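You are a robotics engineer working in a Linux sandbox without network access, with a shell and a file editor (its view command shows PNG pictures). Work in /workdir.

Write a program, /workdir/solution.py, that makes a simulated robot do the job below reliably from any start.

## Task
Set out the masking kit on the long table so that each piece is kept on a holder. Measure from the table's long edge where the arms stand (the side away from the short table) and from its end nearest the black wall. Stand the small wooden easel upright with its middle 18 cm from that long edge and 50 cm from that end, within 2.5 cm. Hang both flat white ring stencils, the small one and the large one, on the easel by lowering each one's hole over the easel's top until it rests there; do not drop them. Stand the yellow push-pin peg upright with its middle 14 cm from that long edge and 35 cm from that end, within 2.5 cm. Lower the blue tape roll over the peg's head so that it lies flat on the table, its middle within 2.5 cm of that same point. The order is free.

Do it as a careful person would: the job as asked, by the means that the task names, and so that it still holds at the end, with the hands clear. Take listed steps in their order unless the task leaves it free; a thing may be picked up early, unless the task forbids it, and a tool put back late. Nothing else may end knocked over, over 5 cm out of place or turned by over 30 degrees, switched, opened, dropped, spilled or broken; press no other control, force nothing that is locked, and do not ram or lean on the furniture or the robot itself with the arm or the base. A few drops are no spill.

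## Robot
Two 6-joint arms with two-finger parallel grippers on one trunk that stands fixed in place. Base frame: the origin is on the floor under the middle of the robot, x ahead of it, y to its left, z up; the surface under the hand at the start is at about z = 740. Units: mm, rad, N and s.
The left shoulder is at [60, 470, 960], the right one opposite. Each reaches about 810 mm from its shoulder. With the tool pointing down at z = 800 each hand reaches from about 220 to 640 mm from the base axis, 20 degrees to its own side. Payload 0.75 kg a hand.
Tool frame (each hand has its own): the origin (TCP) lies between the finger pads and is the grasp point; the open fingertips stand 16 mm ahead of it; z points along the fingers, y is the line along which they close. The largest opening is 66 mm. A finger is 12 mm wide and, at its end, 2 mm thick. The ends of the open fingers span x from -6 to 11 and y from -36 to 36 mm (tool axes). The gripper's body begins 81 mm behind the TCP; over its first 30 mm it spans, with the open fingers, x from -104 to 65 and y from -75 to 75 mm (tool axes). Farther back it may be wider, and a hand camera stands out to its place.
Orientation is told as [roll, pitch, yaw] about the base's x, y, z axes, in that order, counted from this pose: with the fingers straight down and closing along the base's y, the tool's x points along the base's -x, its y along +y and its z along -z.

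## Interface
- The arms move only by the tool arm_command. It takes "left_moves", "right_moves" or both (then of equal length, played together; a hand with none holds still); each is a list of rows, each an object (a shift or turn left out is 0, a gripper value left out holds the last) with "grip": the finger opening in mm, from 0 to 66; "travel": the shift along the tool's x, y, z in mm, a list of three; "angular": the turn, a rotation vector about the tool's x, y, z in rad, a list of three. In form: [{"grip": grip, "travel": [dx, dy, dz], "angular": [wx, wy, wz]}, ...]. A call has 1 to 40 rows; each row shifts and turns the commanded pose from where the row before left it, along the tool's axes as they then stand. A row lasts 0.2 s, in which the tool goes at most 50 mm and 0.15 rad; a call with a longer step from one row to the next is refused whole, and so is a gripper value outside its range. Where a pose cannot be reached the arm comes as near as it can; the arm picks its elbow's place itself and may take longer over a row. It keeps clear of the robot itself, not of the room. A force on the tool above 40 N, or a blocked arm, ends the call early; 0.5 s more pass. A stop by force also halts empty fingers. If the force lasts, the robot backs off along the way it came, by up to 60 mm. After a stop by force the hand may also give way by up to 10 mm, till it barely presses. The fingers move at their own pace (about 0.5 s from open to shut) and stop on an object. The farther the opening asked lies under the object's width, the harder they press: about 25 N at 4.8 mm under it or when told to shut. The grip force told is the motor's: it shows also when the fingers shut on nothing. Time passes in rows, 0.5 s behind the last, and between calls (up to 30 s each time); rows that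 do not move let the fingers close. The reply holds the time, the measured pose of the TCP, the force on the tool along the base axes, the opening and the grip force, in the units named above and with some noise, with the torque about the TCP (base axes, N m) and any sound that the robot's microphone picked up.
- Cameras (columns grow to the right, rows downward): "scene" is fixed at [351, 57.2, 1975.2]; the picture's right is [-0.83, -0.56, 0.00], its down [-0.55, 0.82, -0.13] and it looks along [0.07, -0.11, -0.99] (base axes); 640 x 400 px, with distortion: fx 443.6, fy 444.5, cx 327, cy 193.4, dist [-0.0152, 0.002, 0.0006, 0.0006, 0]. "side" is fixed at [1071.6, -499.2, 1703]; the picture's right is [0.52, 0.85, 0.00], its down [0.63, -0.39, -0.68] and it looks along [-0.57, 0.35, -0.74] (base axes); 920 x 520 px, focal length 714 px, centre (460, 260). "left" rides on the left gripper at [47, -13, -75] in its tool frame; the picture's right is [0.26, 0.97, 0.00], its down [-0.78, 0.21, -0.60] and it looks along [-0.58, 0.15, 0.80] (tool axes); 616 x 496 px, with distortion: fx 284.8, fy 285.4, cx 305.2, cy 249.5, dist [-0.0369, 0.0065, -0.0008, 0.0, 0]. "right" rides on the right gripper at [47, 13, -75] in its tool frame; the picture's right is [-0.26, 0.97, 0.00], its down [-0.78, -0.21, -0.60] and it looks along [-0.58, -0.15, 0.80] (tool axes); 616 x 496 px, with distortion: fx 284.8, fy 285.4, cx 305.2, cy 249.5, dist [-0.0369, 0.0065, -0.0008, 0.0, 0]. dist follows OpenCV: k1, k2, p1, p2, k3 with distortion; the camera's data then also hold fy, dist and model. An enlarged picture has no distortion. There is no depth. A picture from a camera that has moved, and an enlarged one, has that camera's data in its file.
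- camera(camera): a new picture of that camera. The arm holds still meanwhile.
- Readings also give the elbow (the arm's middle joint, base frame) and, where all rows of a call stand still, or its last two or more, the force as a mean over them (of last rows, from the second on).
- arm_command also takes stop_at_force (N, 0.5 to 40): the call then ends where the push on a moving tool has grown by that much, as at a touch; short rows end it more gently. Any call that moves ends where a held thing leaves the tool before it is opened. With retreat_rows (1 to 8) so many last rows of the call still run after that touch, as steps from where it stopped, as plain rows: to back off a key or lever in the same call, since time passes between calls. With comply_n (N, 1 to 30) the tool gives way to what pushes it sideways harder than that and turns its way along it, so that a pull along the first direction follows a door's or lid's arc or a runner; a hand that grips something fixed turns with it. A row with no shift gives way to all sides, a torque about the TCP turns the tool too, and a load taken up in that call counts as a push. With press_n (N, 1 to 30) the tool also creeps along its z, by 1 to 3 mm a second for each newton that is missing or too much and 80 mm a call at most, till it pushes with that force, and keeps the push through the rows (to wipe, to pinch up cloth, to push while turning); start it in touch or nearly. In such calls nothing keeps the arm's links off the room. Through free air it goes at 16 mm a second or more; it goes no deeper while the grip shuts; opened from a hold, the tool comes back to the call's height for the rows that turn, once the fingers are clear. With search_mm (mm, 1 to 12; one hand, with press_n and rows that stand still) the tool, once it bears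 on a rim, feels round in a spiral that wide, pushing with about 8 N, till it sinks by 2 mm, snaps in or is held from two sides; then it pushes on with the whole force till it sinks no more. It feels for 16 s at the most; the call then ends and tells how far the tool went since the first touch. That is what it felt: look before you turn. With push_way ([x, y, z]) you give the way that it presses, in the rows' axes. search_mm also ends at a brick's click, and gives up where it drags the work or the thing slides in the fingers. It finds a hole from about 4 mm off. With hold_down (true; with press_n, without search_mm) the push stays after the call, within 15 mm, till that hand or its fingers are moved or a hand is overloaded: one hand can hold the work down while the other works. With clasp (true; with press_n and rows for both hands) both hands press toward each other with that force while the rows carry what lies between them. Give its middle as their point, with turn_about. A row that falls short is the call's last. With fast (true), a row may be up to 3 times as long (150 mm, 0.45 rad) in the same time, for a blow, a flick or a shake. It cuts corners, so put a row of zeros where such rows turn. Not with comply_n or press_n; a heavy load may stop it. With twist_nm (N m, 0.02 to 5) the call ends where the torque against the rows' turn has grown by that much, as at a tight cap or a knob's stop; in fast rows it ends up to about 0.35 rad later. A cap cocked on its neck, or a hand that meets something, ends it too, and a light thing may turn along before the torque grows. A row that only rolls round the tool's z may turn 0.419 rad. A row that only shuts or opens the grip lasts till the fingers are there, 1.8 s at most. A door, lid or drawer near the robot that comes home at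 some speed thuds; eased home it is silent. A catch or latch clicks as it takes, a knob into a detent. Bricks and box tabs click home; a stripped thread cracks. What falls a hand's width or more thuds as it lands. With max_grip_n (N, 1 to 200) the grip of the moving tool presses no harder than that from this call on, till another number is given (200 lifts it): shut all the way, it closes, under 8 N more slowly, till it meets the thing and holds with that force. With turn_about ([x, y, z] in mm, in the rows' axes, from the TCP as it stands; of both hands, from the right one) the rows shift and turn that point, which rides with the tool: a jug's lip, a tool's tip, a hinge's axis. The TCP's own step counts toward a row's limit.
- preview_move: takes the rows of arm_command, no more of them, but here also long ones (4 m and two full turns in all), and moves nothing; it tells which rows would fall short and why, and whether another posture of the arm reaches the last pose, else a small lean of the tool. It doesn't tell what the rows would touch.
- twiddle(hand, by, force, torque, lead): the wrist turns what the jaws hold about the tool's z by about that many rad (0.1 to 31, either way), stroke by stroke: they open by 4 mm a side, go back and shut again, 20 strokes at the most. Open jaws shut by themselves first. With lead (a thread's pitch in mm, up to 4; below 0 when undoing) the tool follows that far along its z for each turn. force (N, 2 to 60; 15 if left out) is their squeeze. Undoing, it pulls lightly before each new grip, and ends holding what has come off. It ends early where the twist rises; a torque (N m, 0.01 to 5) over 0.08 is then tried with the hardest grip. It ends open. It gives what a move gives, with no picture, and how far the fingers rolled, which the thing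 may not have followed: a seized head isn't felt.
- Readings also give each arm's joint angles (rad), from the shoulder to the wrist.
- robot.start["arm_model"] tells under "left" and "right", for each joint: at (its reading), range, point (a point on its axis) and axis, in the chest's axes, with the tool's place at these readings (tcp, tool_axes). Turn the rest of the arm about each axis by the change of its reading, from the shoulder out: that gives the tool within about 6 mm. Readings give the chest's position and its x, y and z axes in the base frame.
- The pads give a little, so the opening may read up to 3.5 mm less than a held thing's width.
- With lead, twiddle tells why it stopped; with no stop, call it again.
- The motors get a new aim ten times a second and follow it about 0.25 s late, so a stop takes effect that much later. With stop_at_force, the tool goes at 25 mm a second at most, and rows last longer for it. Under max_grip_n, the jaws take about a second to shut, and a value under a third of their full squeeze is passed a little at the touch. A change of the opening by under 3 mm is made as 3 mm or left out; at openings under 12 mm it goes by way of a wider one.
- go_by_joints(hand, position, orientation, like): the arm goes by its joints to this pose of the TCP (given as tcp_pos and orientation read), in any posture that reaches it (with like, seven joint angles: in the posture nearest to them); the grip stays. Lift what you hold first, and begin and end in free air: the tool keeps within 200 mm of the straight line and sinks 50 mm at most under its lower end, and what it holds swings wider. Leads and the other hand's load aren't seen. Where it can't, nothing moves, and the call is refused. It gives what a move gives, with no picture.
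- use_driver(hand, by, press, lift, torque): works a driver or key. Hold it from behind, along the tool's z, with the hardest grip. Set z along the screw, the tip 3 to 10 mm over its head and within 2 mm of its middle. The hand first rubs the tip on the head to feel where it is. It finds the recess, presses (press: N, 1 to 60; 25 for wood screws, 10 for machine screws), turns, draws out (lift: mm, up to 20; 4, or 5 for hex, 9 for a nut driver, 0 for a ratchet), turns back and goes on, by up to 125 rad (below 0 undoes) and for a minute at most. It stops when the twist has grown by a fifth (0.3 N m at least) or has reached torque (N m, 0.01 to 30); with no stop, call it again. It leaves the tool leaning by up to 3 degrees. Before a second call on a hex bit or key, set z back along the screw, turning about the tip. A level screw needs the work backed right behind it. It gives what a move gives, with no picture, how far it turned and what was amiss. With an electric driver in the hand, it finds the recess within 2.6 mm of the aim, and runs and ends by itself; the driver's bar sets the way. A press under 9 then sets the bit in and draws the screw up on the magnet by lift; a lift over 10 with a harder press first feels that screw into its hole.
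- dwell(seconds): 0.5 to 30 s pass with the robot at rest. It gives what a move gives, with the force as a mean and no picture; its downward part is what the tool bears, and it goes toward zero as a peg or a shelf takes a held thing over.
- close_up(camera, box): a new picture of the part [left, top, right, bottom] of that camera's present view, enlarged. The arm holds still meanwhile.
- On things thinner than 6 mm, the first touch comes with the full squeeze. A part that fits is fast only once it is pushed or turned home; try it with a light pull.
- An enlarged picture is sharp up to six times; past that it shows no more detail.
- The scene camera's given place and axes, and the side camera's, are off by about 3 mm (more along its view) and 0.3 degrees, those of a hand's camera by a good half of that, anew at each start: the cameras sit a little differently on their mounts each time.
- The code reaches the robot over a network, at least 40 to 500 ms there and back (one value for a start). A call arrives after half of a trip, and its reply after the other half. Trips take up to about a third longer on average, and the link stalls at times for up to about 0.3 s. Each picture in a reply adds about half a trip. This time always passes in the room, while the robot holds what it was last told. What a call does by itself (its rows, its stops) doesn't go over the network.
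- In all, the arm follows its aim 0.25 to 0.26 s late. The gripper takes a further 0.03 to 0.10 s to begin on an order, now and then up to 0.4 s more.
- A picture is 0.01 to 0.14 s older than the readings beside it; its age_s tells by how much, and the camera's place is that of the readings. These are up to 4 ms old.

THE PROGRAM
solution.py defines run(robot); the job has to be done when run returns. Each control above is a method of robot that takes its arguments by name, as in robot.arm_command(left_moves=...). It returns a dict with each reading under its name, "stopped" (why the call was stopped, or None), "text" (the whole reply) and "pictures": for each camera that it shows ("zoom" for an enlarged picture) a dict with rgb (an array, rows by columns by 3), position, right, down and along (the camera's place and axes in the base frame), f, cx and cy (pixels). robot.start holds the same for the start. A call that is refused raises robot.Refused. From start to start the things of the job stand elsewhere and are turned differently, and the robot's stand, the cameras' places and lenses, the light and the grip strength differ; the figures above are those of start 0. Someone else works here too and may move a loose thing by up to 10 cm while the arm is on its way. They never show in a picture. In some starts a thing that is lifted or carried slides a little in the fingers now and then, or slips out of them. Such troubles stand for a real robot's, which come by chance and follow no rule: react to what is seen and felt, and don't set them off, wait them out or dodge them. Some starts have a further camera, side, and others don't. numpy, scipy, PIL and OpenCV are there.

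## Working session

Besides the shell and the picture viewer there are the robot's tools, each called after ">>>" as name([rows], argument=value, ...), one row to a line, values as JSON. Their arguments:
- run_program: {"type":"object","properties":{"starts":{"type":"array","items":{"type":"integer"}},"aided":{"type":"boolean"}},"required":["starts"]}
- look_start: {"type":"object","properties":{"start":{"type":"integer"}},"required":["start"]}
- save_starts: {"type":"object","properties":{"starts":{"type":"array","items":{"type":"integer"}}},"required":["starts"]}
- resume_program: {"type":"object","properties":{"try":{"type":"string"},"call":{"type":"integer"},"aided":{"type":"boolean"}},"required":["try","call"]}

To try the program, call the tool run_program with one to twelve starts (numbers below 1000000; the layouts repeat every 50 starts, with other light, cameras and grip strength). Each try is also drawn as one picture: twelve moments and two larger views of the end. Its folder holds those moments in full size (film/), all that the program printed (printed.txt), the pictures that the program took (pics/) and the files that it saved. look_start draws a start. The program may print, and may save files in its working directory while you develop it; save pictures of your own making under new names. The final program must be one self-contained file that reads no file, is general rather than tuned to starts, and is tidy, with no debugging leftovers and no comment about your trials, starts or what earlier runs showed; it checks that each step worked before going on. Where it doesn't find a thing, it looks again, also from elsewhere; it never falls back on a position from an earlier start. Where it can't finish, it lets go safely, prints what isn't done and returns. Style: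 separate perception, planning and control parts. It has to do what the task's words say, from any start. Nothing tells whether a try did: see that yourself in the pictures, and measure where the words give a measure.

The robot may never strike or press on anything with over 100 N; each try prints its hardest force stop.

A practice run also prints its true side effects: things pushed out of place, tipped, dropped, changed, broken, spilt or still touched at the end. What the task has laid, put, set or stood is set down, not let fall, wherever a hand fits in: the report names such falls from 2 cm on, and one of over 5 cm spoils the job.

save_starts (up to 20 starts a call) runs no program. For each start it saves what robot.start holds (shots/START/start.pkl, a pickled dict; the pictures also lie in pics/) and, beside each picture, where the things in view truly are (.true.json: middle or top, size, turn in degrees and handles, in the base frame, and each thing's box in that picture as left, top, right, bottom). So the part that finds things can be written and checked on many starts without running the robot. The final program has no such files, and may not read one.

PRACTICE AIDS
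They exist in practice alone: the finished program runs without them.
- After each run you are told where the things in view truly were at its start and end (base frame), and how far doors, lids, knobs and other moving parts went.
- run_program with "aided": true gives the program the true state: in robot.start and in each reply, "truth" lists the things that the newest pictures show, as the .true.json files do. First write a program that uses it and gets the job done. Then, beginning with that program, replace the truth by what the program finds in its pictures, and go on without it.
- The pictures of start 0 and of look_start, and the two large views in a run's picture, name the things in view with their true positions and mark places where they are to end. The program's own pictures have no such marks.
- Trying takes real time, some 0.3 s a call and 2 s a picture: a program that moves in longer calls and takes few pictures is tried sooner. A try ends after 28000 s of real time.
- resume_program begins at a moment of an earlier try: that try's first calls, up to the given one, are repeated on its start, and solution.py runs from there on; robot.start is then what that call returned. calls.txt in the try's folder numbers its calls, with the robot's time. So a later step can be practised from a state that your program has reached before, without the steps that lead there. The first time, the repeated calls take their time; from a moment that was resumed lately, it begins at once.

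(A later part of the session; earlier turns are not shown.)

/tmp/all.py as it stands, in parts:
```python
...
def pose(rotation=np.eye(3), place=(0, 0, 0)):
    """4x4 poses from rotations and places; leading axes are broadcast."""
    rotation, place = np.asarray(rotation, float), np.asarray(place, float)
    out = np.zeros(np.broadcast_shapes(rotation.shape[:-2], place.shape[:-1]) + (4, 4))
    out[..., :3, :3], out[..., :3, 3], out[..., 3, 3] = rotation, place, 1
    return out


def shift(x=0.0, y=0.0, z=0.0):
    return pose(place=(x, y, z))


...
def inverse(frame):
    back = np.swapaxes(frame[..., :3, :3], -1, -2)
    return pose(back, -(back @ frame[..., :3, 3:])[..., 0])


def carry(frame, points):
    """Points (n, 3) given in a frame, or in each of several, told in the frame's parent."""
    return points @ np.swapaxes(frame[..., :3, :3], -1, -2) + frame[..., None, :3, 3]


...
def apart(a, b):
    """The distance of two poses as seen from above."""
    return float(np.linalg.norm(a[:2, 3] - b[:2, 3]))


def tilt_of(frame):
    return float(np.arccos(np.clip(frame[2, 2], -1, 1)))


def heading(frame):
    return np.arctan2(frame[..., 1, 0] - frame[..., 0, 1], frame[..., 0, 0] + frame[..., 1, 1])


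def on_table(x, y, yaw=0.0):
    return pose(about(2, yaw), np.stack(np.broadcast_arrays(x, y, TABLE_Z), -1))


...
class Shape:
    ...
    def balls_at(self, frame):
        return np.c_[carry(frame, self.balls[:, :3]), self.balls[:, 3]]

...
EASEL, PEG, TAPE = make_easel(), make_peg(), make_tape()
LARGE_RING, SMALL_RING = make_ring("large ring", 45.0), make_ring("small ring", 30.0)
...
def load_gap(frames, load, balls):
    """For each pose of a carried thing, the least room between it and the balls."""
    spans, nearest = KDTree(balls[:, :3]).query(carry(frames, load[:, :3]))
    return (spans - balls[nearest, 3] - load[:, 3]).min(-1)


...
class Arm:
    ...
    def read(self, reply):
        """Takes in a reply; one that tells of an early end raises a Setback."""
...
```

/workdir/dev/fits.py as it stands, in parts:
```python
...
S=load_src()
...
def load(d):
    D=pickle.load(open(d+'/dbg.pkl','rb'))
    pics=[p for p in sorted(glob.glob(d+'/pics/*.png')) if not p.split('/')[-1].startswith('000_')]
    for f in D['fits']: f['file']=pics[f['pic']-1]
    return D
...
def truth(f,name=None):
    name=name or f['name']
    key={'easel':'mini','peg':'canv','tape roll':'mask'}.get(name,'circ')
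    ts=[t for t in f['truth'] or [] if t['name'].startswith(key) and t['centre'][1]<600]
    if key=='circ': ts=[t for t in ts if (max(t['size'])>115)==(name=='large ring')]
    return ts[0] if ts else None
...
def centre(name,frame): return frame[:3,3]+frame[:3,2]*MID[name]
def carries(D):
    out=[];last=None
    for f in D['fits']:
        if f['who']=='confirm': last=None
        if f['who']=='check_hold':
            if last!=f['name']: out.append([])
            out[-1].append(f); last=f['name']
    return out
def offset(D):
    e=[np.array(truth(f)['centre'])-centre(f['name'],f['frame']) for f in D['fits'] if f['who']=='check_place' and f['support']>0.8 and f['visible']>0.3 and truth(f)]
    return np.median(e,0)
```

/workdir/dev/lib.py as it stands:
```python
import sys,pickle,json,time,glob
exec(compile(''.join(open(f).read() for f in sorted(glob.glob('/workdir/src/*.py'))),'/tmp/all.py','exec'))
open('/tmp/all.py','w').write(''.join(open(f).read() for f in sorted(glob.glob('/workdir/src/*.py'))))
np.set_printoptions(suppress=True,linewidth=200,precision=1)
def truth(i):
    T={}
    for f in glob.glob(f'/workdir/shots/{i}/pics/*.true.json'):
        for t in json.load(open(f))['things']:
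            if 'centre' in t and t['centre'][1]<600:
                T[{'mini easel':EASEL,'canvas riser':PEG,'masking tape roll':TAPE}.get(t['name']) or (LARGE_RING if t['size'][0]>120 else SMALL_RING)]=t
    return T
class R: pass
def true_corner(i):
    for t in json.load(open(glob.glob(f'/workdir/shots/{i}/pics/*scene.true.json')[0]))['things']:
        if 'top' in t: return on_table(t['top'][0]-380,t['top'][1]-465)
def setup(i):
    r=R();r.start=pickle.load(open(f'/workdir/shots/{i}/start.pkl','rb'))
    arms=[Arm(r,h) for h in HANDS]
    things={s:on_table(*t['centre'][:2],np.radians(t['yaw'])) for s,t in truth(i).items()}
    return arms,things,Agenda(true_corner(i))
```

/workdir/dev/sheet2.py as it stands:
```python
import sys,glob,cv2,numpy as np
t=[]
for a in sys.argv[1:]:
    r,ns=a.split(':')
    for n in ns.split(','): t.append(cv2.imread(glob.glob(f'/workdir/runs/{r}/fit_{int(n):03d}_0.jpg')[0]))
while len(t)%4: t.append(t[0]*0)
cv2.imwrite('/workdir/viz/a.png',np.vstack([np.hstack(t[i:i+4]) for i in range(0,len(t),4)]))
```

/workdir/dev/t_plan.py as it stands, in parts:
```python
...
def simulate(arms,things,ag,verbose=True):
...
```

```bash
cd /workdir/dev; cat > t_dist.py <<'E'
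exec(open('/workdir/dev/t_plan.py').read().split("if __name__")[0])
def disturbed(seed):
    rng=np.random.default_rng(seed); i=seed%30
    arms,things,ag=setup(i)
    order=[EASEL,PEG,TAPE,LARGE_RING,SMALL_RING]; k=rng.integers(5)
    for s in order[:k]:
        if s is EASEL: things[s]=on_table(*ag.marks[s][:2,3],heading(things[s])+rng.uniform(-.6,.6))
        elif s is LARGE_RING: things[s]=pose(place=[*things[EASEL][:2,3],775])
        else: things[s]=ag.marks[s].copy()
    s=order[k]
    for _ in range(200):
        a,r=rng.uniform(0,2*np.pi),rng.uniform(45,100)
        f=shift(r*np.cos(a),r*np.sin(a))@things[s]
        others=np.vstack([o.balls_at(g) for o,g in things.items() if o is not s])
        c=(inverse(ag.corner)@f)[:2,3]
        if load_gap(f[None],s.balls,others)[0]>5 and min(apart(f,g)-o.radius*0.8-s.radius*0.8 for o,g in things.items() if o is not s)>0 and c.min()>s.radius*0.6: break
    things[s]=f
    return arms,things,ag,f'{i} {s.name} {f[:2,3].round()}'
if __name__=='__main__':
    for seed in range(*map(int,sys.argv[1:])):
        arms,things,ag,text=disturbed(seed)
        u,seq=simulate(arms,things,ag,False)
        print(seed,'FAIL' if u else 'aside' if any('*' in x for x in seq) else 'ok',text,u,' | '.join(seq),flush=True)
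E
OMP_NUM_THREADS=1 nohup nice python t_dist.py 0 400 > /tmp/dist.txt 2>&1 &
```

```text
(no output)
```

>>> run_program(starts=[0,1,27,29,69,72,74,107,113,158,206,268], aided=true)

```text
start 0: the program ran to its end; ended at 289 s after 222 calls; force stops 0; side effects: none; picture: runs/012_start0/film.png
truly, at the start (base frame, mm): mini easel middle [559.0, 72.0, 810.0], turned 147.0 degrees; long table far end top [605.0, 5.0, 740.0], turned -90.0 degrees; circle stencil middle [260.0, 111.0, 742.0], turned 180.0 degrees; circle stencil middle [265.0, 260.0, 742.0], turned 180.0 degrees; canvas riser middle [609.0, -330.0, 755.0], turned 159.0 degrees; masking tape roll middle [465.0, -347.0, 752.0], turned 90.0 degrees
truly, at the end (base frame, mm): mini easel middle [403.0, 41.0, 810.0], turned 119.0 degrees; long table far end top [605.0, 5.0, 740.0], turned -90.0 degrees; circle stencil middle [408.0, 44.0, 818.0], turned -117.0 degrees; circle stencil middle [405.0, 41.0, 775.0], turned 73.0 degrees; canvas riser middle [368.0, -115.0, 755.0], turned -171.0 degrees; masking tape roll middle [365.0, -112.0, 752.0], turned 102.0 degrees; paint cup middle [560.0, 850.0, 783.0], turned -25.0 degrees
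Done.

start 1: the program ran to its end; ended at 301 s after 221 calls; force stops 0; side effects: none; picture: runs/012_start1/film.png
truly, at the start (base frame, mm): mini easel middle [606.0, 126.0, 810.0], turned -159.0 degrees; long table far end top [705.0, 5.0, 740.0], turned -90.0 degrees; circle stencil middle [360.0, 111.0, 742.0], turned 180.0 degrees; circle stencil middle [365.0, 260.0, 742.0], turned 180.0 degrees; canvas riser middle [552.0, -265.0, 755.0], turned -111.0 degrees; masking tape roll middle [412.0, -369.0, 752.0], turned -47.0 degrees; paint cup middle [660.0, 850.0, 783.0], turned -25.0 degrees
truly, at the end (base frame, mm): mini easel middle [507.0, 36.0, 810.0], turned -151.0 degrees; long table far end top [705.0, 5.0, 740.0], turned -90.0 degrees; circle stencil middle [503.0, 43.0, 819.0], turned -150.0 degrees; circle stencil middle [506.0, 39.0, 775.0], turned 119.0 degrees; canvas riser middle [465.0, -113.0, 755.0], turned -80.0 degrees; masking tape roll middle [460.0, -110.0, 752.0], turned -19.0 degrees
Done.

start 27: the program ran to its end; ended at 421 s after 255 calls; force stops 0; side effects: none; picture: runs/012_start27/film.png
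truly, at the start (base frame, mm): mini easel middle [611.0, 47.0, 810.0], turned -67.0 degrees; long table far end top [655.0, 5.0, 740.0], turned -90.0 degrees; circle stencil middle [310.0, 111.0, 742.0], turned 180.0 degrees; circle stencil middle [315.0, 260.0, 742.0], turned 180.0 degrees; canvas riser middle [639.0, -126.0, 755.0], turned 172.0 degrees; masking tape roll middle [514.0, -310.0, 752.0], turned 133.0 degrees
truly, at the end (base frame, mm): mini easel middle [454.0, 39.0, 810.0], turned -45.0 degrees; long table far end top [655.0, 5.0, 740.0], turned -90.0 degrees; circle stencil middle [450.0, 36.0, 819.0], turned -167.0 degrees; circle stencil middle [453.0, 37.0, 775.0], turned -136.0 degrees; canvas riser middle [416.0, -111.0, 755.0], turned 158.0 degrees; masking tape roll middle [415.0, -107.0, 752.0], turned 154.0 degrees
Setback: the easel is no longer where it was.
Done.

start 29: the program ran to its end; ended at 268 s after 216 calls; force stops 0; side effects: none; picture: runs/012_start29/film.png
truly, at the start (base frame, mm): mini easel middle [633.0, 96.0, 810.0], turned 165.0 degrees; long table far end top [655.0, 5.0, 740.0], turned -90.0 degrees; circle stencil middle [310.0, 111.0, 742.0], turned 180.0 degrees; circle stencil middle [315.0, 260.0, 742.0], turned 180.0 degrees; canvas riser middle [657.0, -292.0, 755.0], turned -4.0 degrees; masking tape roll middle [471.0, -374.0, 752.0], turned 70.0 degrees
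truly, at the end (base frame, mm): mini easel middle [459.0, 34.0, 810.0], turned 118.0 degrees; long table far end top [655.0, 5.0, 740.0], turned -90.0 degrees; circle stencil middle [463.0, 38.0, 818.0], turned 174.0 degrees; circle stencil middle [460.0, 34.0, 775.0], turned 112.0 degrees; canvas riser middle [414.0, -108.0, 755.0], turned 11.0 degrees; masking tape roll middle [416.0, -113.0, 752.0], turned 133.0 degrees
Done.

start 69: the program ran to its end; ended at 251 s after 219 calls; force stops 0; side effects: none; picture: runs/012_start69/film.png
truly, at the start (base frame, mm): mini easel middle [618.0, 179.0, 810.0], turned 36.0 degrees; long table far end top [705.0, 5.0, 740.0], turned -90.0 degrees; circle stencil middle [360.0, 111.0, 742.0], turned 180.0 degrees; circle stencil middle [365.0, 260.0, 742.0], turned 180.0 degrees; canvas riser middle [637.0, -144.0, 755.0], turned 95.0 degrees; masking tape roll middle [390.0, -293.0, 752.0], turned -158.0 degrees
truly, at the end (base frame, mm): mini easel middle [508.0, 38.0, 810.0], turned 13.0 degrees; long table far end top [705.0, 5.0, 740.0], turned -90.0 degrees; circle stencil middle [507.0, 34.0, 818.0], turned 163.0 degrees; circle stencil middle [509.0, 37.0, 775.0], turned 131.0 degrees; canvas riser middle [466.0, -108.0, 755.0], turned 80.0 degrees; masking tape roll middle [464.0, -114.0, 752.0], turned -170.0 degrees
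Done.

start 72: the program ran to its end; ended at 347 s after 233 calls; force stops 0; side effects: none; picture: runs/012_start72/film.png
truly, at the start (base frame, mm): mini easel middle [503.0, 38.0, 810.0], turned -39.0 degrees; long table far end top [655.0, 55.0, 740.0], turned -90.0 degrees; circle stencil middle [310.0, 161.0, 742.0], turned 180.0 degrees; circle stencil middle [315.0, 310.0, 742.0], turned 180.0 degrees; canvas riser middle [512.0, -222.0, 755.0], turned -56.0 degrees; masking tape roll middle [341.0, -296.0, 752.0], turned -135.0 degrees
truly, at the end (base frame, mm): mini easel middle [463.0, 87.0, 810.0], turned -30.0 degrees; long table far end top [655.0, 55.0, 740.0], turned -90.0 degrees; circle stencil middle [460.0, 83.0, 819.0], turned -151.0 degrees; circle stencil middle [464.0, 86.0, 774.0], turned -171.0 degrees; canvas riser middle [415.0, -64.0, 755.0], turned -40.0 degrees; masking tape roll middle [415.0, -70.0, 752.0], turned -164.0 degrees
Setback: the large ring is no longer where it was.
Done.

start 74: the program ran to its end; ended at 313 s after 244 calls; force stops 0; side effects: none; picture: runs/012_start74/film.png
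truly, at the start (base frame, mm): mini easel middle [672.0, 170.0, 810.0], turned -108.0 degrees; long table far end top [655.0, 5.0, 740.0], turned -90.0 degrees; circle stencil middle [310.0, 111.0, 742.0], turned 180.0 degrees; circle stencil middle [315.0, 260.0, 742.0], turned 180.0 degrees; canvas riser middle [575.0, -61.0, 755.0], turned 87.0 degrees; masking tape roll middle [392.0, -203.0, 752.0], turned -80.0 degrees; paint cup middle [610.0, 850.0, 783.0], turned -25.0 degrees
truly, at the end (base frame, mm): mini easel middle [460.0, 41.0, 810.0], turned -149.0 degrees; long table far end top [655.0, 5.0, 740.0], turned -90.0 degrees; circle stencil middle [457.0, 48.0, 819.0], turned -148.0 degrees; circle stencil middle [459.0, 42.0, 775.0], turned 111.0 degrees; canvas riser middle [417.0, -110.0, 755.0], turned 107.0 degrees; masking tape roll middle [414.0, -105.0, 752.0], turned -48.0 degrees
Setback: the peg is no longer where it was.
Done.

start 107: the program ran to its end; ended at 262 s after 225 calls; force stops 0; side effects: none; picture: runs/012_start107/film.png
truly, at the start (base frame, mm): mini easel middle [585.0, -28.0, 810.0], turned 54.0 degrees; long table far end top [705.0, 5.0, 740.0], turned -90.0 degrees; circle stencil middle [360.0, 111.0, 742.0], turned 180.0 degrees; circle stencil middle [365.0, 260.0, 742.0], turned 180.0 degrees; canvas riser middle [542.0, -142.0, 755.0], turned -72.0 degrees; masking tape roll middle [401.0, -268.0, 752.0], turned 108.0 degrees
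truly, at the end (base frame, mm): mini easel middle [507.0, 39.0, 810.0], turned 31.0 degrees; long table far end top [705.0, 5.0, 740.0], turned -90.0 degrees; circle stencil middle [508.0, 37.0, 818.0], turned 177.0 degrees; circle stencil middle [509.0, 39.0, 775.0], turned 110.0 degrees; canvas riser middle [464.0, -110.0, 755.0], turned -71.0 degrees; masking tape roll middle [467.0, -112.0, 752.0], turned 124.0 degrees
Done.

start 113: the program ran to its end; ended at 383 s after 240 calls; force stops 0; side effects: none; picture: runs/012_start113/film.png
truly, at the start (base frame, mm): mini easel middle [576.0, -11.0, 810.0], turned -59.0 degrees; long table far end top [655.0, 5.0, 740.0], turned -90.0 degrees; circle stencil middle [310.0, 111.0, 742.0], turned 180.0 degrees; circle stencil middle [315.0, 260.0, 742.0], turned 180.0 degrees; canvas riser middle [580.0, -139.0, 755.0], turned -146.0 degrees; masking tape roll middle [385.0, -373.0, 752.0], turned -168.0 degrees
truly, at the end (base frame, mm): mini easel middle [453.0, 44.0, 810.0], turned -57.0 degrees; long table far end top [655.0, 5.0, 740.0], turned -90.0 degrees; circle stencil middle [450.0, 43.0, 817.0], turned -162.0 degrees; circle stencil middle [453.0, 43.0, 775.0], turned -122.0 degrees; canvas riser middle [415.0, -106.0, 755.0], turned -147.0 degrees; masking tape roll middle [418.0, -110.0, 752.0], turned -168.0 degrees
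Setback: the easel is no longer where it was.
Done.

start 158: the program ran to its end; ended at 293 s after 224 calls; force stops 0; side effects: none; picture: runs/012_start158/film.png
truly, at the start (base frame, mm): mini easel middle [610.0, 96.0, 810.0], turned -51.0 degrees; long table far end top [605.0, 55.0, 740.0], turned -90.0 degrees; circle stencil middle [260.0, 161.0, 742.0], turned 180.0 degrees; circle stencil middle [265.0, 310.0, 742.0], turned 180.0 degrees; canvas riser middle [531.0, -138.0, 755.0], turned -167.0 degrees; masking tape roll middle [322.0, -198.0, 752.0], turned 68.0 degrees
truly, at the end (base frame, mm): mini easel middle [407.0, 97.0, 810.0], turned -12.0 degrees; long table far end top [605.0, 55.0, 740.0], turned -90.0 degrees; circle stencil middle [405.0, 93.0, 818.0], turned -140.0 degrees; circle stencil middle [407.0, 96.0, 775.0], turned -154.0 degrees; canvas riser middle [366.0, -61.0, 755.0], turned -152.0 degrees; masking tape roll middle [362.0, -57.0, 752.0], turned 108.0 degrees
Done.

start 206: the program ran to its end; ended at 282 s after 221 calls; force stops 0; side effects: none; picture: runs/012_start206/film.png
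truly, at the start (base frame, mm): mini easel middle [657.0, 91.0, 810.0], turned -39.0 degrees; long table far end top [605.0, -45.0, 740.0], turned -90.0 degrees; circle stencil middle [260.0, 61.0, 742.0], turned 180.0 degrees; circle stencil middle [265.0, 210.0, 742.0], turned 180.0 degrees; canvas riser middle [564.0, -184.0, 755.0], turned 69.0 degrees; masking tape roll middle [428.0, -304.0, 752.0], turned -98.0 degrees; paint cup middle [560.0, 800.0, 783.0], turned -25.0 degrees; paint cup middle [560.0, 900.0, 783.0], turned 75.0 degrees; canvas riser middle [620.0, 721.0, 755.0], turned 180.0 degrees; paint cup middle [650.0, 890.0, 783.0], turned 113.0 degrees; canvas riser middle [680.0, 724.0, 755.0], turned 180.0 degrees; canvas riser middle [740.0, 721.0, 755.0], turned 180.0 degrees; paint cup middle [740.0, 910.0, 783.0], turned -165.0 degrees
truly, at the end (base frame, mm): mini easel middle [404.0, -8.0, 810.0], turned -42.0 degrees; long table far end top [605.0, -45.0, 740.0], turned -90.0 degrees; circle stencil middle [398.0, -14.0, 817.0], turned 120.0 degrees; circle stencil middle [404.0, -9.0, 775.0], turned -146.0 degrees; canvas riser middle [364.0, -159.0, 755.0], turned 69.0 degrees; masking tape roll middle [370.0, -163.0, 752.0], turned -97.0 degrees; paint cup middle [560.0, 800.0, 783.0], turned -25.0 degrees
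Done.

start 268: the program ran to its end; ended at 326 s after 221 calls; force stops 0; side effects: none; picture: runs/012_start268/film.png
truly, at the start (base frame, mm): mini easel middle [517.0, 250.0, 810.0], turned 137.0 degrees; long table far end top [605.0, 55.0, 740.0], turned -90.0 degrees; circle stencil middle [260.0, 161.0, 742.0], turned 180.0 degrees; circle stencil middle [265.0, 310.0, 742.0], turned 180.0 degrees; canvas riser middle [575.0, 21.0, 755.0], turned 134.0 degrees; masking tape roll middle [384.0, -340.0, 752.0], turned 26.0 degrees
truly, at the end (base frame, mm): mini easel middle [406.0, 98.0, 810.0], turned 145.0 degrees; long table far end top [605.0, 55.0, 740.0], turned -90.0 degrees; circle stencil middle [411.0, 104.0, 819.0], turned -136.0 degrees; circle stencil middle [406.0, 97.0, 775.0], turned 104.0 degrees; canvas riser middle [369.0, -63.0, 755.0], turned 103.0 degrees; masking tape roll middle [369.0, -59.0, 752.0], turned 102.0 degrees
Done.
```

```bash
cd /workdir; python dev/stats.py 012; grep -h REFUSED runs/012*/log.txt | cut -c1-200; grep -h -E "TEXT|STOPPED" runs/01[012]*/log.txt | cut -c10-150 | sort | uniq -c | sort -rn | head; wc -l /tmp/dist.txt; cut -d' ' -f2 /tmp/dist.txt | sort | uniq -c; grep FAIL /tmp/dist.txt | cut -c1-250; grep -E "PLAN|PUT|SETBACK" runs/012_start27/log.txt | cut -c1-150
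```

```text
012_start0    ea fall  0 t 0 mv 1 | pe fall  0 t 0 mv 1 | ta fall  0 t 0 mv 0 | la fall  7 t25/24 push  1 et9 | sm fall  5 t24/24 push  2 et0
012_start1    ea fall  0 t 0 mv 0 | pe fall  0 t 0 mv 0 | ta fall  0 t 0 mv 0 | la fall  7 t 9/ 8 push  2 et0 | sm fall  1 t15/16 push  0 et0
012_start107  ea fall  0 t 0 mv 0 | pe fall  2 t 0 mv 0 | ta fall  0 t 1 mv 0 | la fall 11 t24/24 push  0 et0 | sm fall  5 t24/24 push  0 et0
012_start113  ea fall  1 t 0 mv 0 | pe fall  1 t 1 mv 0 | ta fall  0 t 0 mv 0 | la fall  4 t25/24 push  2 et9 | sm fall  6 t24/24 push  1 et1
012_start158  ea fall  0 t 0 mv 0 | pe fall  0 t 0 mv 1 | ta fall  0 t 0 mv 0 | la fall  4 t 8/ 8 push  2 et1 | sm fall  4 t24/24 push  5 et0
012_start206  ea fall  2 t 0 mv 3 | pe fall  1 t 0 mv 1 | ta fall  1 t 0 mv 1 | la fall  8 t25/24 push  0 et0 | sm fall  5 t16/16 push  3 et0
012_start268  ea fall  0 t 1 mv 6 | pe fall  2 t 0 mv 1 | ta fall  0 t 0 mv 0 | la fall  6 t25/24 push  2 et8 | sm fall  0 t16/16 push  1 et0
012_start27   ea fall  1 t 1 mv 1 | pe fall  0 t 0 mv 0 | ta fall  1 t 1 mv 0 | la fall  9 t24/24 push  1 et0 | sm fall  4 t23/24 push  1 et0
012_start29   ea fall  0 t 0 mv 0 | pe fall  3 t 0 mv 1 | ta fall  0 t 0 mv 0 | la fall  8 t25/24 push  6 et3 | sm fall  5 t23/24 push  0 et0
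012_start69   ea fall  0 t 0 mv 0 | pe fall  1 t 1 mv 1 | ta fall  0 t 0 mv 0 | la fall  8 t25/24 push  4 et7 | sm fall  4 t24/24 push  3 et0
012_start72   ea fall  0 t 0 mv 0 | pe fall  0 t 0 mv 1 | ta fall  0 t 1 mv 0 | la fall  9 t25/24 push  3 et1 | sm fall  3 t24/24 push  2 et0
012_start74   ea fall  0 t 0 mv 0 | pe fall  0 t 1 mv 1 | ta fall  0 t 0 mv 0 | la fall  7 t 7/ 8 push  1 et0 | sm fall  2 t16/16 push  1 et0
400 /tmp/dist.txt
      4 FAIL
    396 ok
54 FAIL 24 peg [642. -24.] ['peg', 'tape roll'] large:l20/30 c0.0+1.7 b1.1 | small:l20/0 c0.0+1.7 b1.1 | tape *:r13/0 c0.0+0.0 b1.4
221 FAIL 11 peg [ 754. -239.] ['peg', 'tape roll'] large:l20/0 c0.0+3.1 b1.3 | small:l20/0 c0.0+2.4 b1.1 | tape *:r13/0 c0.0+0.0 b1.3
275 FAIL 5 peg [ 755. -296.] ['peg', 'tape roll'] large:l20/30 c0.0+2.7 b0.8 | small:l20/0 c0.0+2.9 b0.8 | tape *:r13/0 c0.0+0.0 b1.2
288 FAIL 18 peg [656. -25.] ['peg', 'tape roll'] large:l20/0 c0.0+3.7 b1.4 | small:l20/0 c0.0+2.4 b0.9 | tape *:r13/0 c0.0+0.0 b1.7
[  46.3] PLAN easel  ('left', 6.6, 1.2, 'lean 50', '[609.5  49.4   0.1] yaw -67 tilt 0.2')
[ 110.7] PUT easel [455.8  42.7   0. ] yaw -45 tilt 0.0
[ 114.4] PLAN peg  ('right', 22, 1.2, 'lean 35', '[ 637.7 -122.9    0. ] yaw -165 tilt 0.1')
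[ 169.7] PUT peg [ 416.7 -107.5    0. ] yaw -180 tilt 0.0
[ 173.2] PLAN tape roll  ('right', 13.0, 0.0, 'lean 0', '[ 513.9 -306.7   -0.5] yaw 90 tilt 0.3')
[ 224.2] PUT tape roll [ 414.8 -103.9    0. ] yaw 105 tilt 0.0
[ 227.5] PLAN large ring  ('left', 20.0, 0.0, 'lean 0', '[312.4 260.7  -0.4] yaw 45 tilt 0.2')
[ 288.9] PUT large ring [452.8  43.4  39.7] yaw 90 tilt 24.0
[ 292.0] PLAN small ring  ('left', 20.0, 0.0, 'lean 0', '[308.2 112.4  -0.2] yaw 90 tilt 0.0')
[ 335.3] SETBACK the easel is no longer where it was
[ 353.4] PLAN small ring  ('left', 20.0, 0.0, 'lean 0', '[309.8 110.9  -0.2] yaw 90 tilt 0.0')
[ 413.7] PUT small ring [450.1  40.2  80.5] yaw 105 tilt 24.0
```

```bash
cd /workdir/dev; cat > t_slide.py <<'E'
from fits import *
# true in-hand motion between the looks of a carry
for d in sorted(sum((glob.glob(f'/workdir/runs/{a}*') for a in sys.argv[1:]),[])):
    D=load(d)
    for c in carries(D):
        tool=lambda f:S.pose(f['place'][:3,:3],f['place'][:3,3])
        P=[S.carry(S.inverse(f['place']),(np.array(truth(f)['centre'])-offset(D))[None])[0] for f in c if truth(f)]
        z=[truth(f)['centre'][2]-centre(f['name'],f['frame'])[2] for f in c if truth(f)]
        dt=[truth(f)['tilt']-np.degrees(S.tilt_of(f['frame'])) for f in c if truth(f)]
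        m=np.abs(np.array(P)-P[0]).max()
        if m>3.5 or np.abs(z).max()>3 or np.abs(dt).max()>2.5: print(d[-12:],c[0]['name'],[f['n'] for f in c],(np.array(P)-P[0]).round(0).tolist(),np.round(z).tolist(),np.round(dt).tolist())
E
python t_slide.py 011 012
```

```text
/011_start14 large ring [93, 98, 104, 107] [[0.0, 0.0, 0.0], [-0.0, 2.0, 3.0], [-2.0, 2.0, 4.0], [-0.0, 1.0, 2.0]] [3.0, 1.0, 1.0, 1.0] [-0.0, 0.0, 0.0, -0.0]
/011_start14 small ring [122, 127, 132, 134] [[0.0, 0.0, 0.0], [2.0, -1.0, 1.0], [4.0, -2.0, 1.0], [3.0, -0.0, 1.0]] [1.0, -1.0, -1.0, -0.0] [-0.0, -0.0, -0.0, -0.0]
/011_start16 large ring [90, 96, 102, 104] [[0.0, 0.0, 0.0], [-1.0, -3.0, 2.0], [-3.0, -3.0, 1.0], [-2.0, -4.0, 0.0]] [4.0, -0.0, -0.0, 0.0] [-1.0, 0.0, -1.0, -0.0]
/011_start16 small ring [118, 123, 129, 131] [[0.0, 0.0, 0.0], [-1.0, 1.0, 2.0], [-2.0, 3.0, 3.0], [-2.0, 4.0, 2.0]] [2.0, 0.0, -0.0, 1.0] [0.0, -0.0, -1.0, -1.0]
/011_start21 small ring [130, 135, 140, 142] [[0.0, 0.0, 0.0], [2.0, -2.0, -0.0], [4.0, -3.0, -1.0], [2.0, -2.0, -1.0]] [-2.0, -2.0, -3.0, -2.0] [-0.0, -0.0, -1.0, 0.0]
/011_start22 large ring [90, 95, 101, 104] [[0.0, 0.0, 0.0], [0.0, -1.0, -1.0], [1.0, -1.0, -1.0], [0.0, -0.0, -0.0]] [1.0, 2.0, 5.0, 5.0] [-1.0, -0.0, 2.0, 3.0]
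/011_start24 large ring [103, 108, 113, 115] [[0.0, 0.0, 0.0], [-0.0, 2.0, 2.0], [1.0, 3.0, 2.0], [0.0, 4.0, 2.0]] [1.0, 0.0, 0.0, -0.0] [0.0, -0.0, -0.0, -0.0]
/011_start26 large ring [90, 95, 101, 104] [[0.0, 0.0, 0.0], [-0.0, 1.0, 1.0], [-1.0, 3.0, 3.0], [0.0, 1.0, 2.0]] [5.0, 4.0, 3.0, 3.0] [-0.0, -0.0, 0.0, 0.0]
/011_start26 small ring [118, 124, 129, 131] [[0.0, 0.0, 0.0], [-0.0, -1.0, 0.0], [-2.0, -2.0, 0.0], [-0.0, -2.0, -1.0]] [5.0, 1.0, 1.0, 1.0] [-0.0, 0.0, 1.0, -0.0]
s/012_start0 peg [39, 44, 49, 50] [[0.0, 0.0, 0.0], [-4.0, 0.0, -0.0], [-4.0, -0.0, 1.0], [-4.0, 1.0, 0.0]] [0.0, 0.0, -1.0, 0.0] [1.0, -0.0, -0.0, -0.0]
012_start268 easel [14, 20, 26, 27] [[0.0, 0.0, 0.0], [-0.0, -0.0, 0.0], [-0.0, -1.0, -1.0], [-0.0, 0.0, -1.0]] [-13.0, -13.0, -12.0, -11.0] [1.0, 0.0, 1.0, 1.0]
/012_start74 large ring [104, 109, 114, 116] [[0.0, 0.0, 0.0], [3.0, 1.0, 2.0], [4.0, 0.0, 2.0], [4.0, 1.0, 2.0]] [-1.0, -2.0, -2.0, -1.0] [-1.0, -1.0, -0.0, -1.0]
```

```bash
cd /workdir; grep -B8 -A12 "SETBACK" runs/012_start27/log.txt | grep -v picture | sed -E 's/canvas.*//' | cut -c1-190; grep -A28 "fit#13 " runs/012_start268/log.txt | grep -v -E "picture|watch" | sed -E 's/circle.*//' | cut -c1-190; n=$(grep -B1 SETBACK runs/012_start27/log.txt | grep -o "fit#[0-9]*" | cut -c5-); python dev/sheet2.py 012_start27:$((n-1)),$n 012_start268:12,13,14,15,26,27
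```

```text
[ 330.6]     truth mini e[455, 40, 810] y-45.0 t0 circle[451, 40, 925] y-166.0 t23 circle[454, 38, 775] y-136.0 t11 
[ 335.3]   left follow at [446.4  84.2 181.9] err [-0.3  1.9 -0.1] 0.3deg gap 17.4 gf 33.4 F [-16.1, 12.3, -0.7] bend 1.19
[ 335.3]     truth mini e[455, 40, 810] y-45.0 t0 circle[452, 40, 925] y-166.0 t23 circle[454, 38, 775] y-136.0 t11 
[ 335.3]   fit#126 small ring sup 0.92 vis 0.40 [450.5  41.7 182.8] yaw 105 tilt 23.7 d [ 0.1 -0.2 -0.1] rot [ 0. -0. -0.] check_hold
[ 335.3]     truth mini e[455, 40, 810] y-45.0 t0 circle[452, 40, 926] y-166.0 t23 circle[454, 38, 775] y-136.0 t11 
[ 335.3]   fit#127 easel sup 0.30 vis 0.17 [460.2  31.5   0. ] yaw -56 tilt 0.0 d [  5.6 -10.2   0. ] rot [  0.   -0.  -11.5] check_place
[ 335.3] SETBACK the easel is no longer where it was
[ 335.3]     truth mini e[455, 40, 810] y-45.0 t0 circle[311, 110, 743] y-180.0 t0 circle[454, 38, 775] y-136.0 t11 
[ 343.4]   left retrace at [317.2 153.1  16.7] err [1.4 0.8 1.3] 0.4deg gap 17.4 gf 32.9 F [2.7, -3.9, 6.3] bend 1.66
[ 343.4]     truth mini e[455, 40, 810] y-45.0 t0 circle[312, 110, 742] y180.0 t0 circle[454, 38, 775] y-136.0 t11 
[ 344.8]   left set_grip at [316.6 153.4  15.4] err [0.8 1.1 0. ] 0.4deg gap 26.3 gf 0.0 F [-3.4, 5.0, 3.9] bend 1.66
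[ 350.0]   left withdraw at [333.3 132.6 257. ] err [0.6 0.4 3.1] 0.4deg gap 26.3 gf 0.0 F [2.3, -3.2, -7.5] bend 1.65
[ 353.4]   fit#128 small ring sup 1.00 vis 1.00 [309.8 110.9  -0.2] yaw -0 tilt 0.0 d [ 1.6 -1.5 -0.2] rot [ 0. -0.  0.] confirm
[ 353.4]   fit#129 large ring sup 0.99 vis 1.00 [453.   39.7  33.6] yaw -0 tilt 10.5 d [-0.6 -0.3 -1.5] rot [-6.4  8.3 -0. ] confirm
[ 353.4]   fit#130 tape roll sup 1.00 vis 1.00 [ 414.  -105.4   -0.5] yaw 105 tilt 0.2 d [-0.  -0.  -0.5] rot [-0.2 -0.1  0. ] confirm
[  72.4]   fit#13 easel sup 0.97 vis 0.49 [510.5 243.7  -0.1] yaw 137 tilt 0.2 d [-0.1  0.2 -0.1] rot [ 0.1  0.1 -0.1] check_place
[  72.4]     truth mini e[516, 250, 810] y137.0 t0 
[  74.8]   left set_grip at [514.5 248.1 137.4] err [-0.1  0.1  0.4] 0.4deg gap 29.6 gf 28.8 F [2.5, -1.8, 7.2] bend 1.04
[  74.8]     truth mini e[516, 250, 823] y137.0 t1 
[  76.6]   left follow at [514.9 247.7 163.3] err [ 0.4 -0.4  0.9] 0.1deg gap 23.6 gf 29.0 F [-2.4, 0.2, -8.9] bend 1.00
[  76.6]   fit#14 easel sup 0.71 vis 0.37 [507.3 239.3  25.8] yaw 137 tilt 0.5 d [-2.5 -4.1 -0.3] rot [ 0.  -0.  -0.6] check_hold
[  76.6]   fit#15 easel sup 0.77 vis 0.50 [509.2 243.8  16.7] yaw 137 tilt 3.7 d [-0.6  0.5 -9.4] rot [-4.  -0.7 -0. ] slide
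[  76.6]     truth mini e[516, 250, 824] y137.0 t1 
[  76.6]     truth mini e[478, 198, 826] y141.0 t1 
[  80.1]   left follow at [476.8 196.5 166.9] err [0.5 2.1 1.7] 0.3deg gap 23.6 gf 29.0 F [19.7, -12.5, -0.5] bend 1.05
[  80.1]   fit#20 easel sup 0.71 vis 0.38 [469.7 187.1  28.8] yaw 141 tilt 0.5 d [ 0.1 -0.1 -0.2] rot [-0.  -0.  -0.3] check_hold
[  80.1]   fit#21 easel sup 0.78 vis 0.57 [470.  191.6  20.6] yaw 143 tilt 3.7 d [ 0.3  4.4 -8.4] rot [-3.9 -1.2  1.7] slide
[  80.1]     truth mini e[478, 198, 827] y141.0 t1 
[  80.1]     truth mini e[409, 97, 825] y150.0 t1 
[  84.2]   left follow at [406.2  96.2 165.3] err [1.2 1.6 0.1] 0.1deg gap 23.6 gf 28.6 F [-14.7, 16.6, -2.3] bend 1.00
[  84.2]   fit#26 easel sup 0.81 vis 0.38 [402.2  86.1  27.3] yaw 149 tilt 0.2 d [ 0.2 -0.6 -0.2] rot [ 0.   0.  -0.4] check_hold
```

View /workdir/viz/a.png

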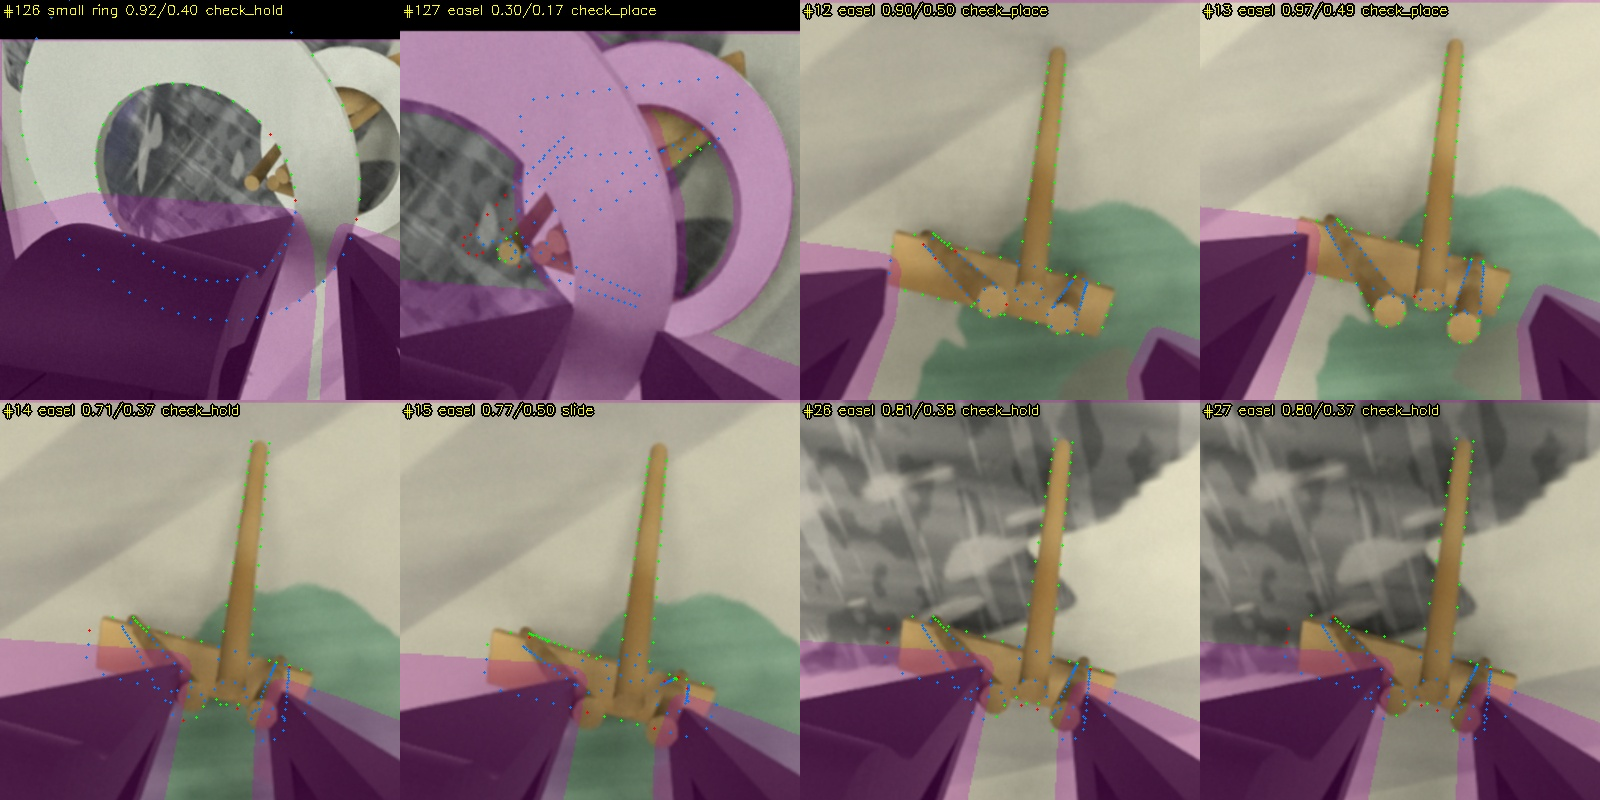

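```bash
cd /workdir; ls; wc -l src/*.py dev/*; cat dev/build.sh
```

```text
__pycache__
dev
pics
runs
shots
solution.py
src
start0
tri.py
viz
     217 src/10_basics.py
     165 src/15_models.py
     201 src/20_view.py
     141 src/30_things.py
      46 src/35_cameras.py
     347 src/40_planning.py
     181 src/50_control.py
     241 src/60_job.py
      18 dev/an2.py
      26 dev/an3.py
      28 dev/an4.py
      12 dev/an5.py
       4 dev/build.sh
   16531 dev/cal_004_start0.pkl
    5281 dev/cal_004_start1.pkl
    4640 dev/cal_004_start2.pkl
      29 dev/exp1.py
      21 dev/exp2.py
      25 dev/exp3.py
      25 dev/fit0.py
      36 dev/fits.py
      88 dev/hooks.py
      20 dev/lib.py
      90 dev/lib0.py
       0 dev/old
      87 dev/reg0.py
      17 dev/replay.py
       8 dev/sheet.py
       7 dev/sheet2.py
      31 dev/stats.py
      32 dev/t_cal.py
      16 dev/t_corner0.py
      18 dev/t_crop.py
      23 dev/t_dist.py
      46 dev/t_easel.py
       9 dev/t_fit.py
      22 dev/t_force.py
      14 dev/t_hold0.py
      21 dev/t_hold1.py
       8 dev/t_low.py
      16 dev/t_peg0.py
      21 dev/t_plan.py
      15 dev/t_refit.py
      41 dev/t_round.py
      11 dev/t_scene.py
       7 dev/t_seat.py
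      11 dev/t_slide.py
      43 dev/tour.py
   28937 total
#!/bin/bash
cd /workdir
if [ "$1" = final ]; then cat src/*.py > solution.py; else cat src/*.py dev/hooks.py $1 > solution.py; fi
python -m py_compile solution.py && wc -l solution.pywc: dev/old: Is a directory
```

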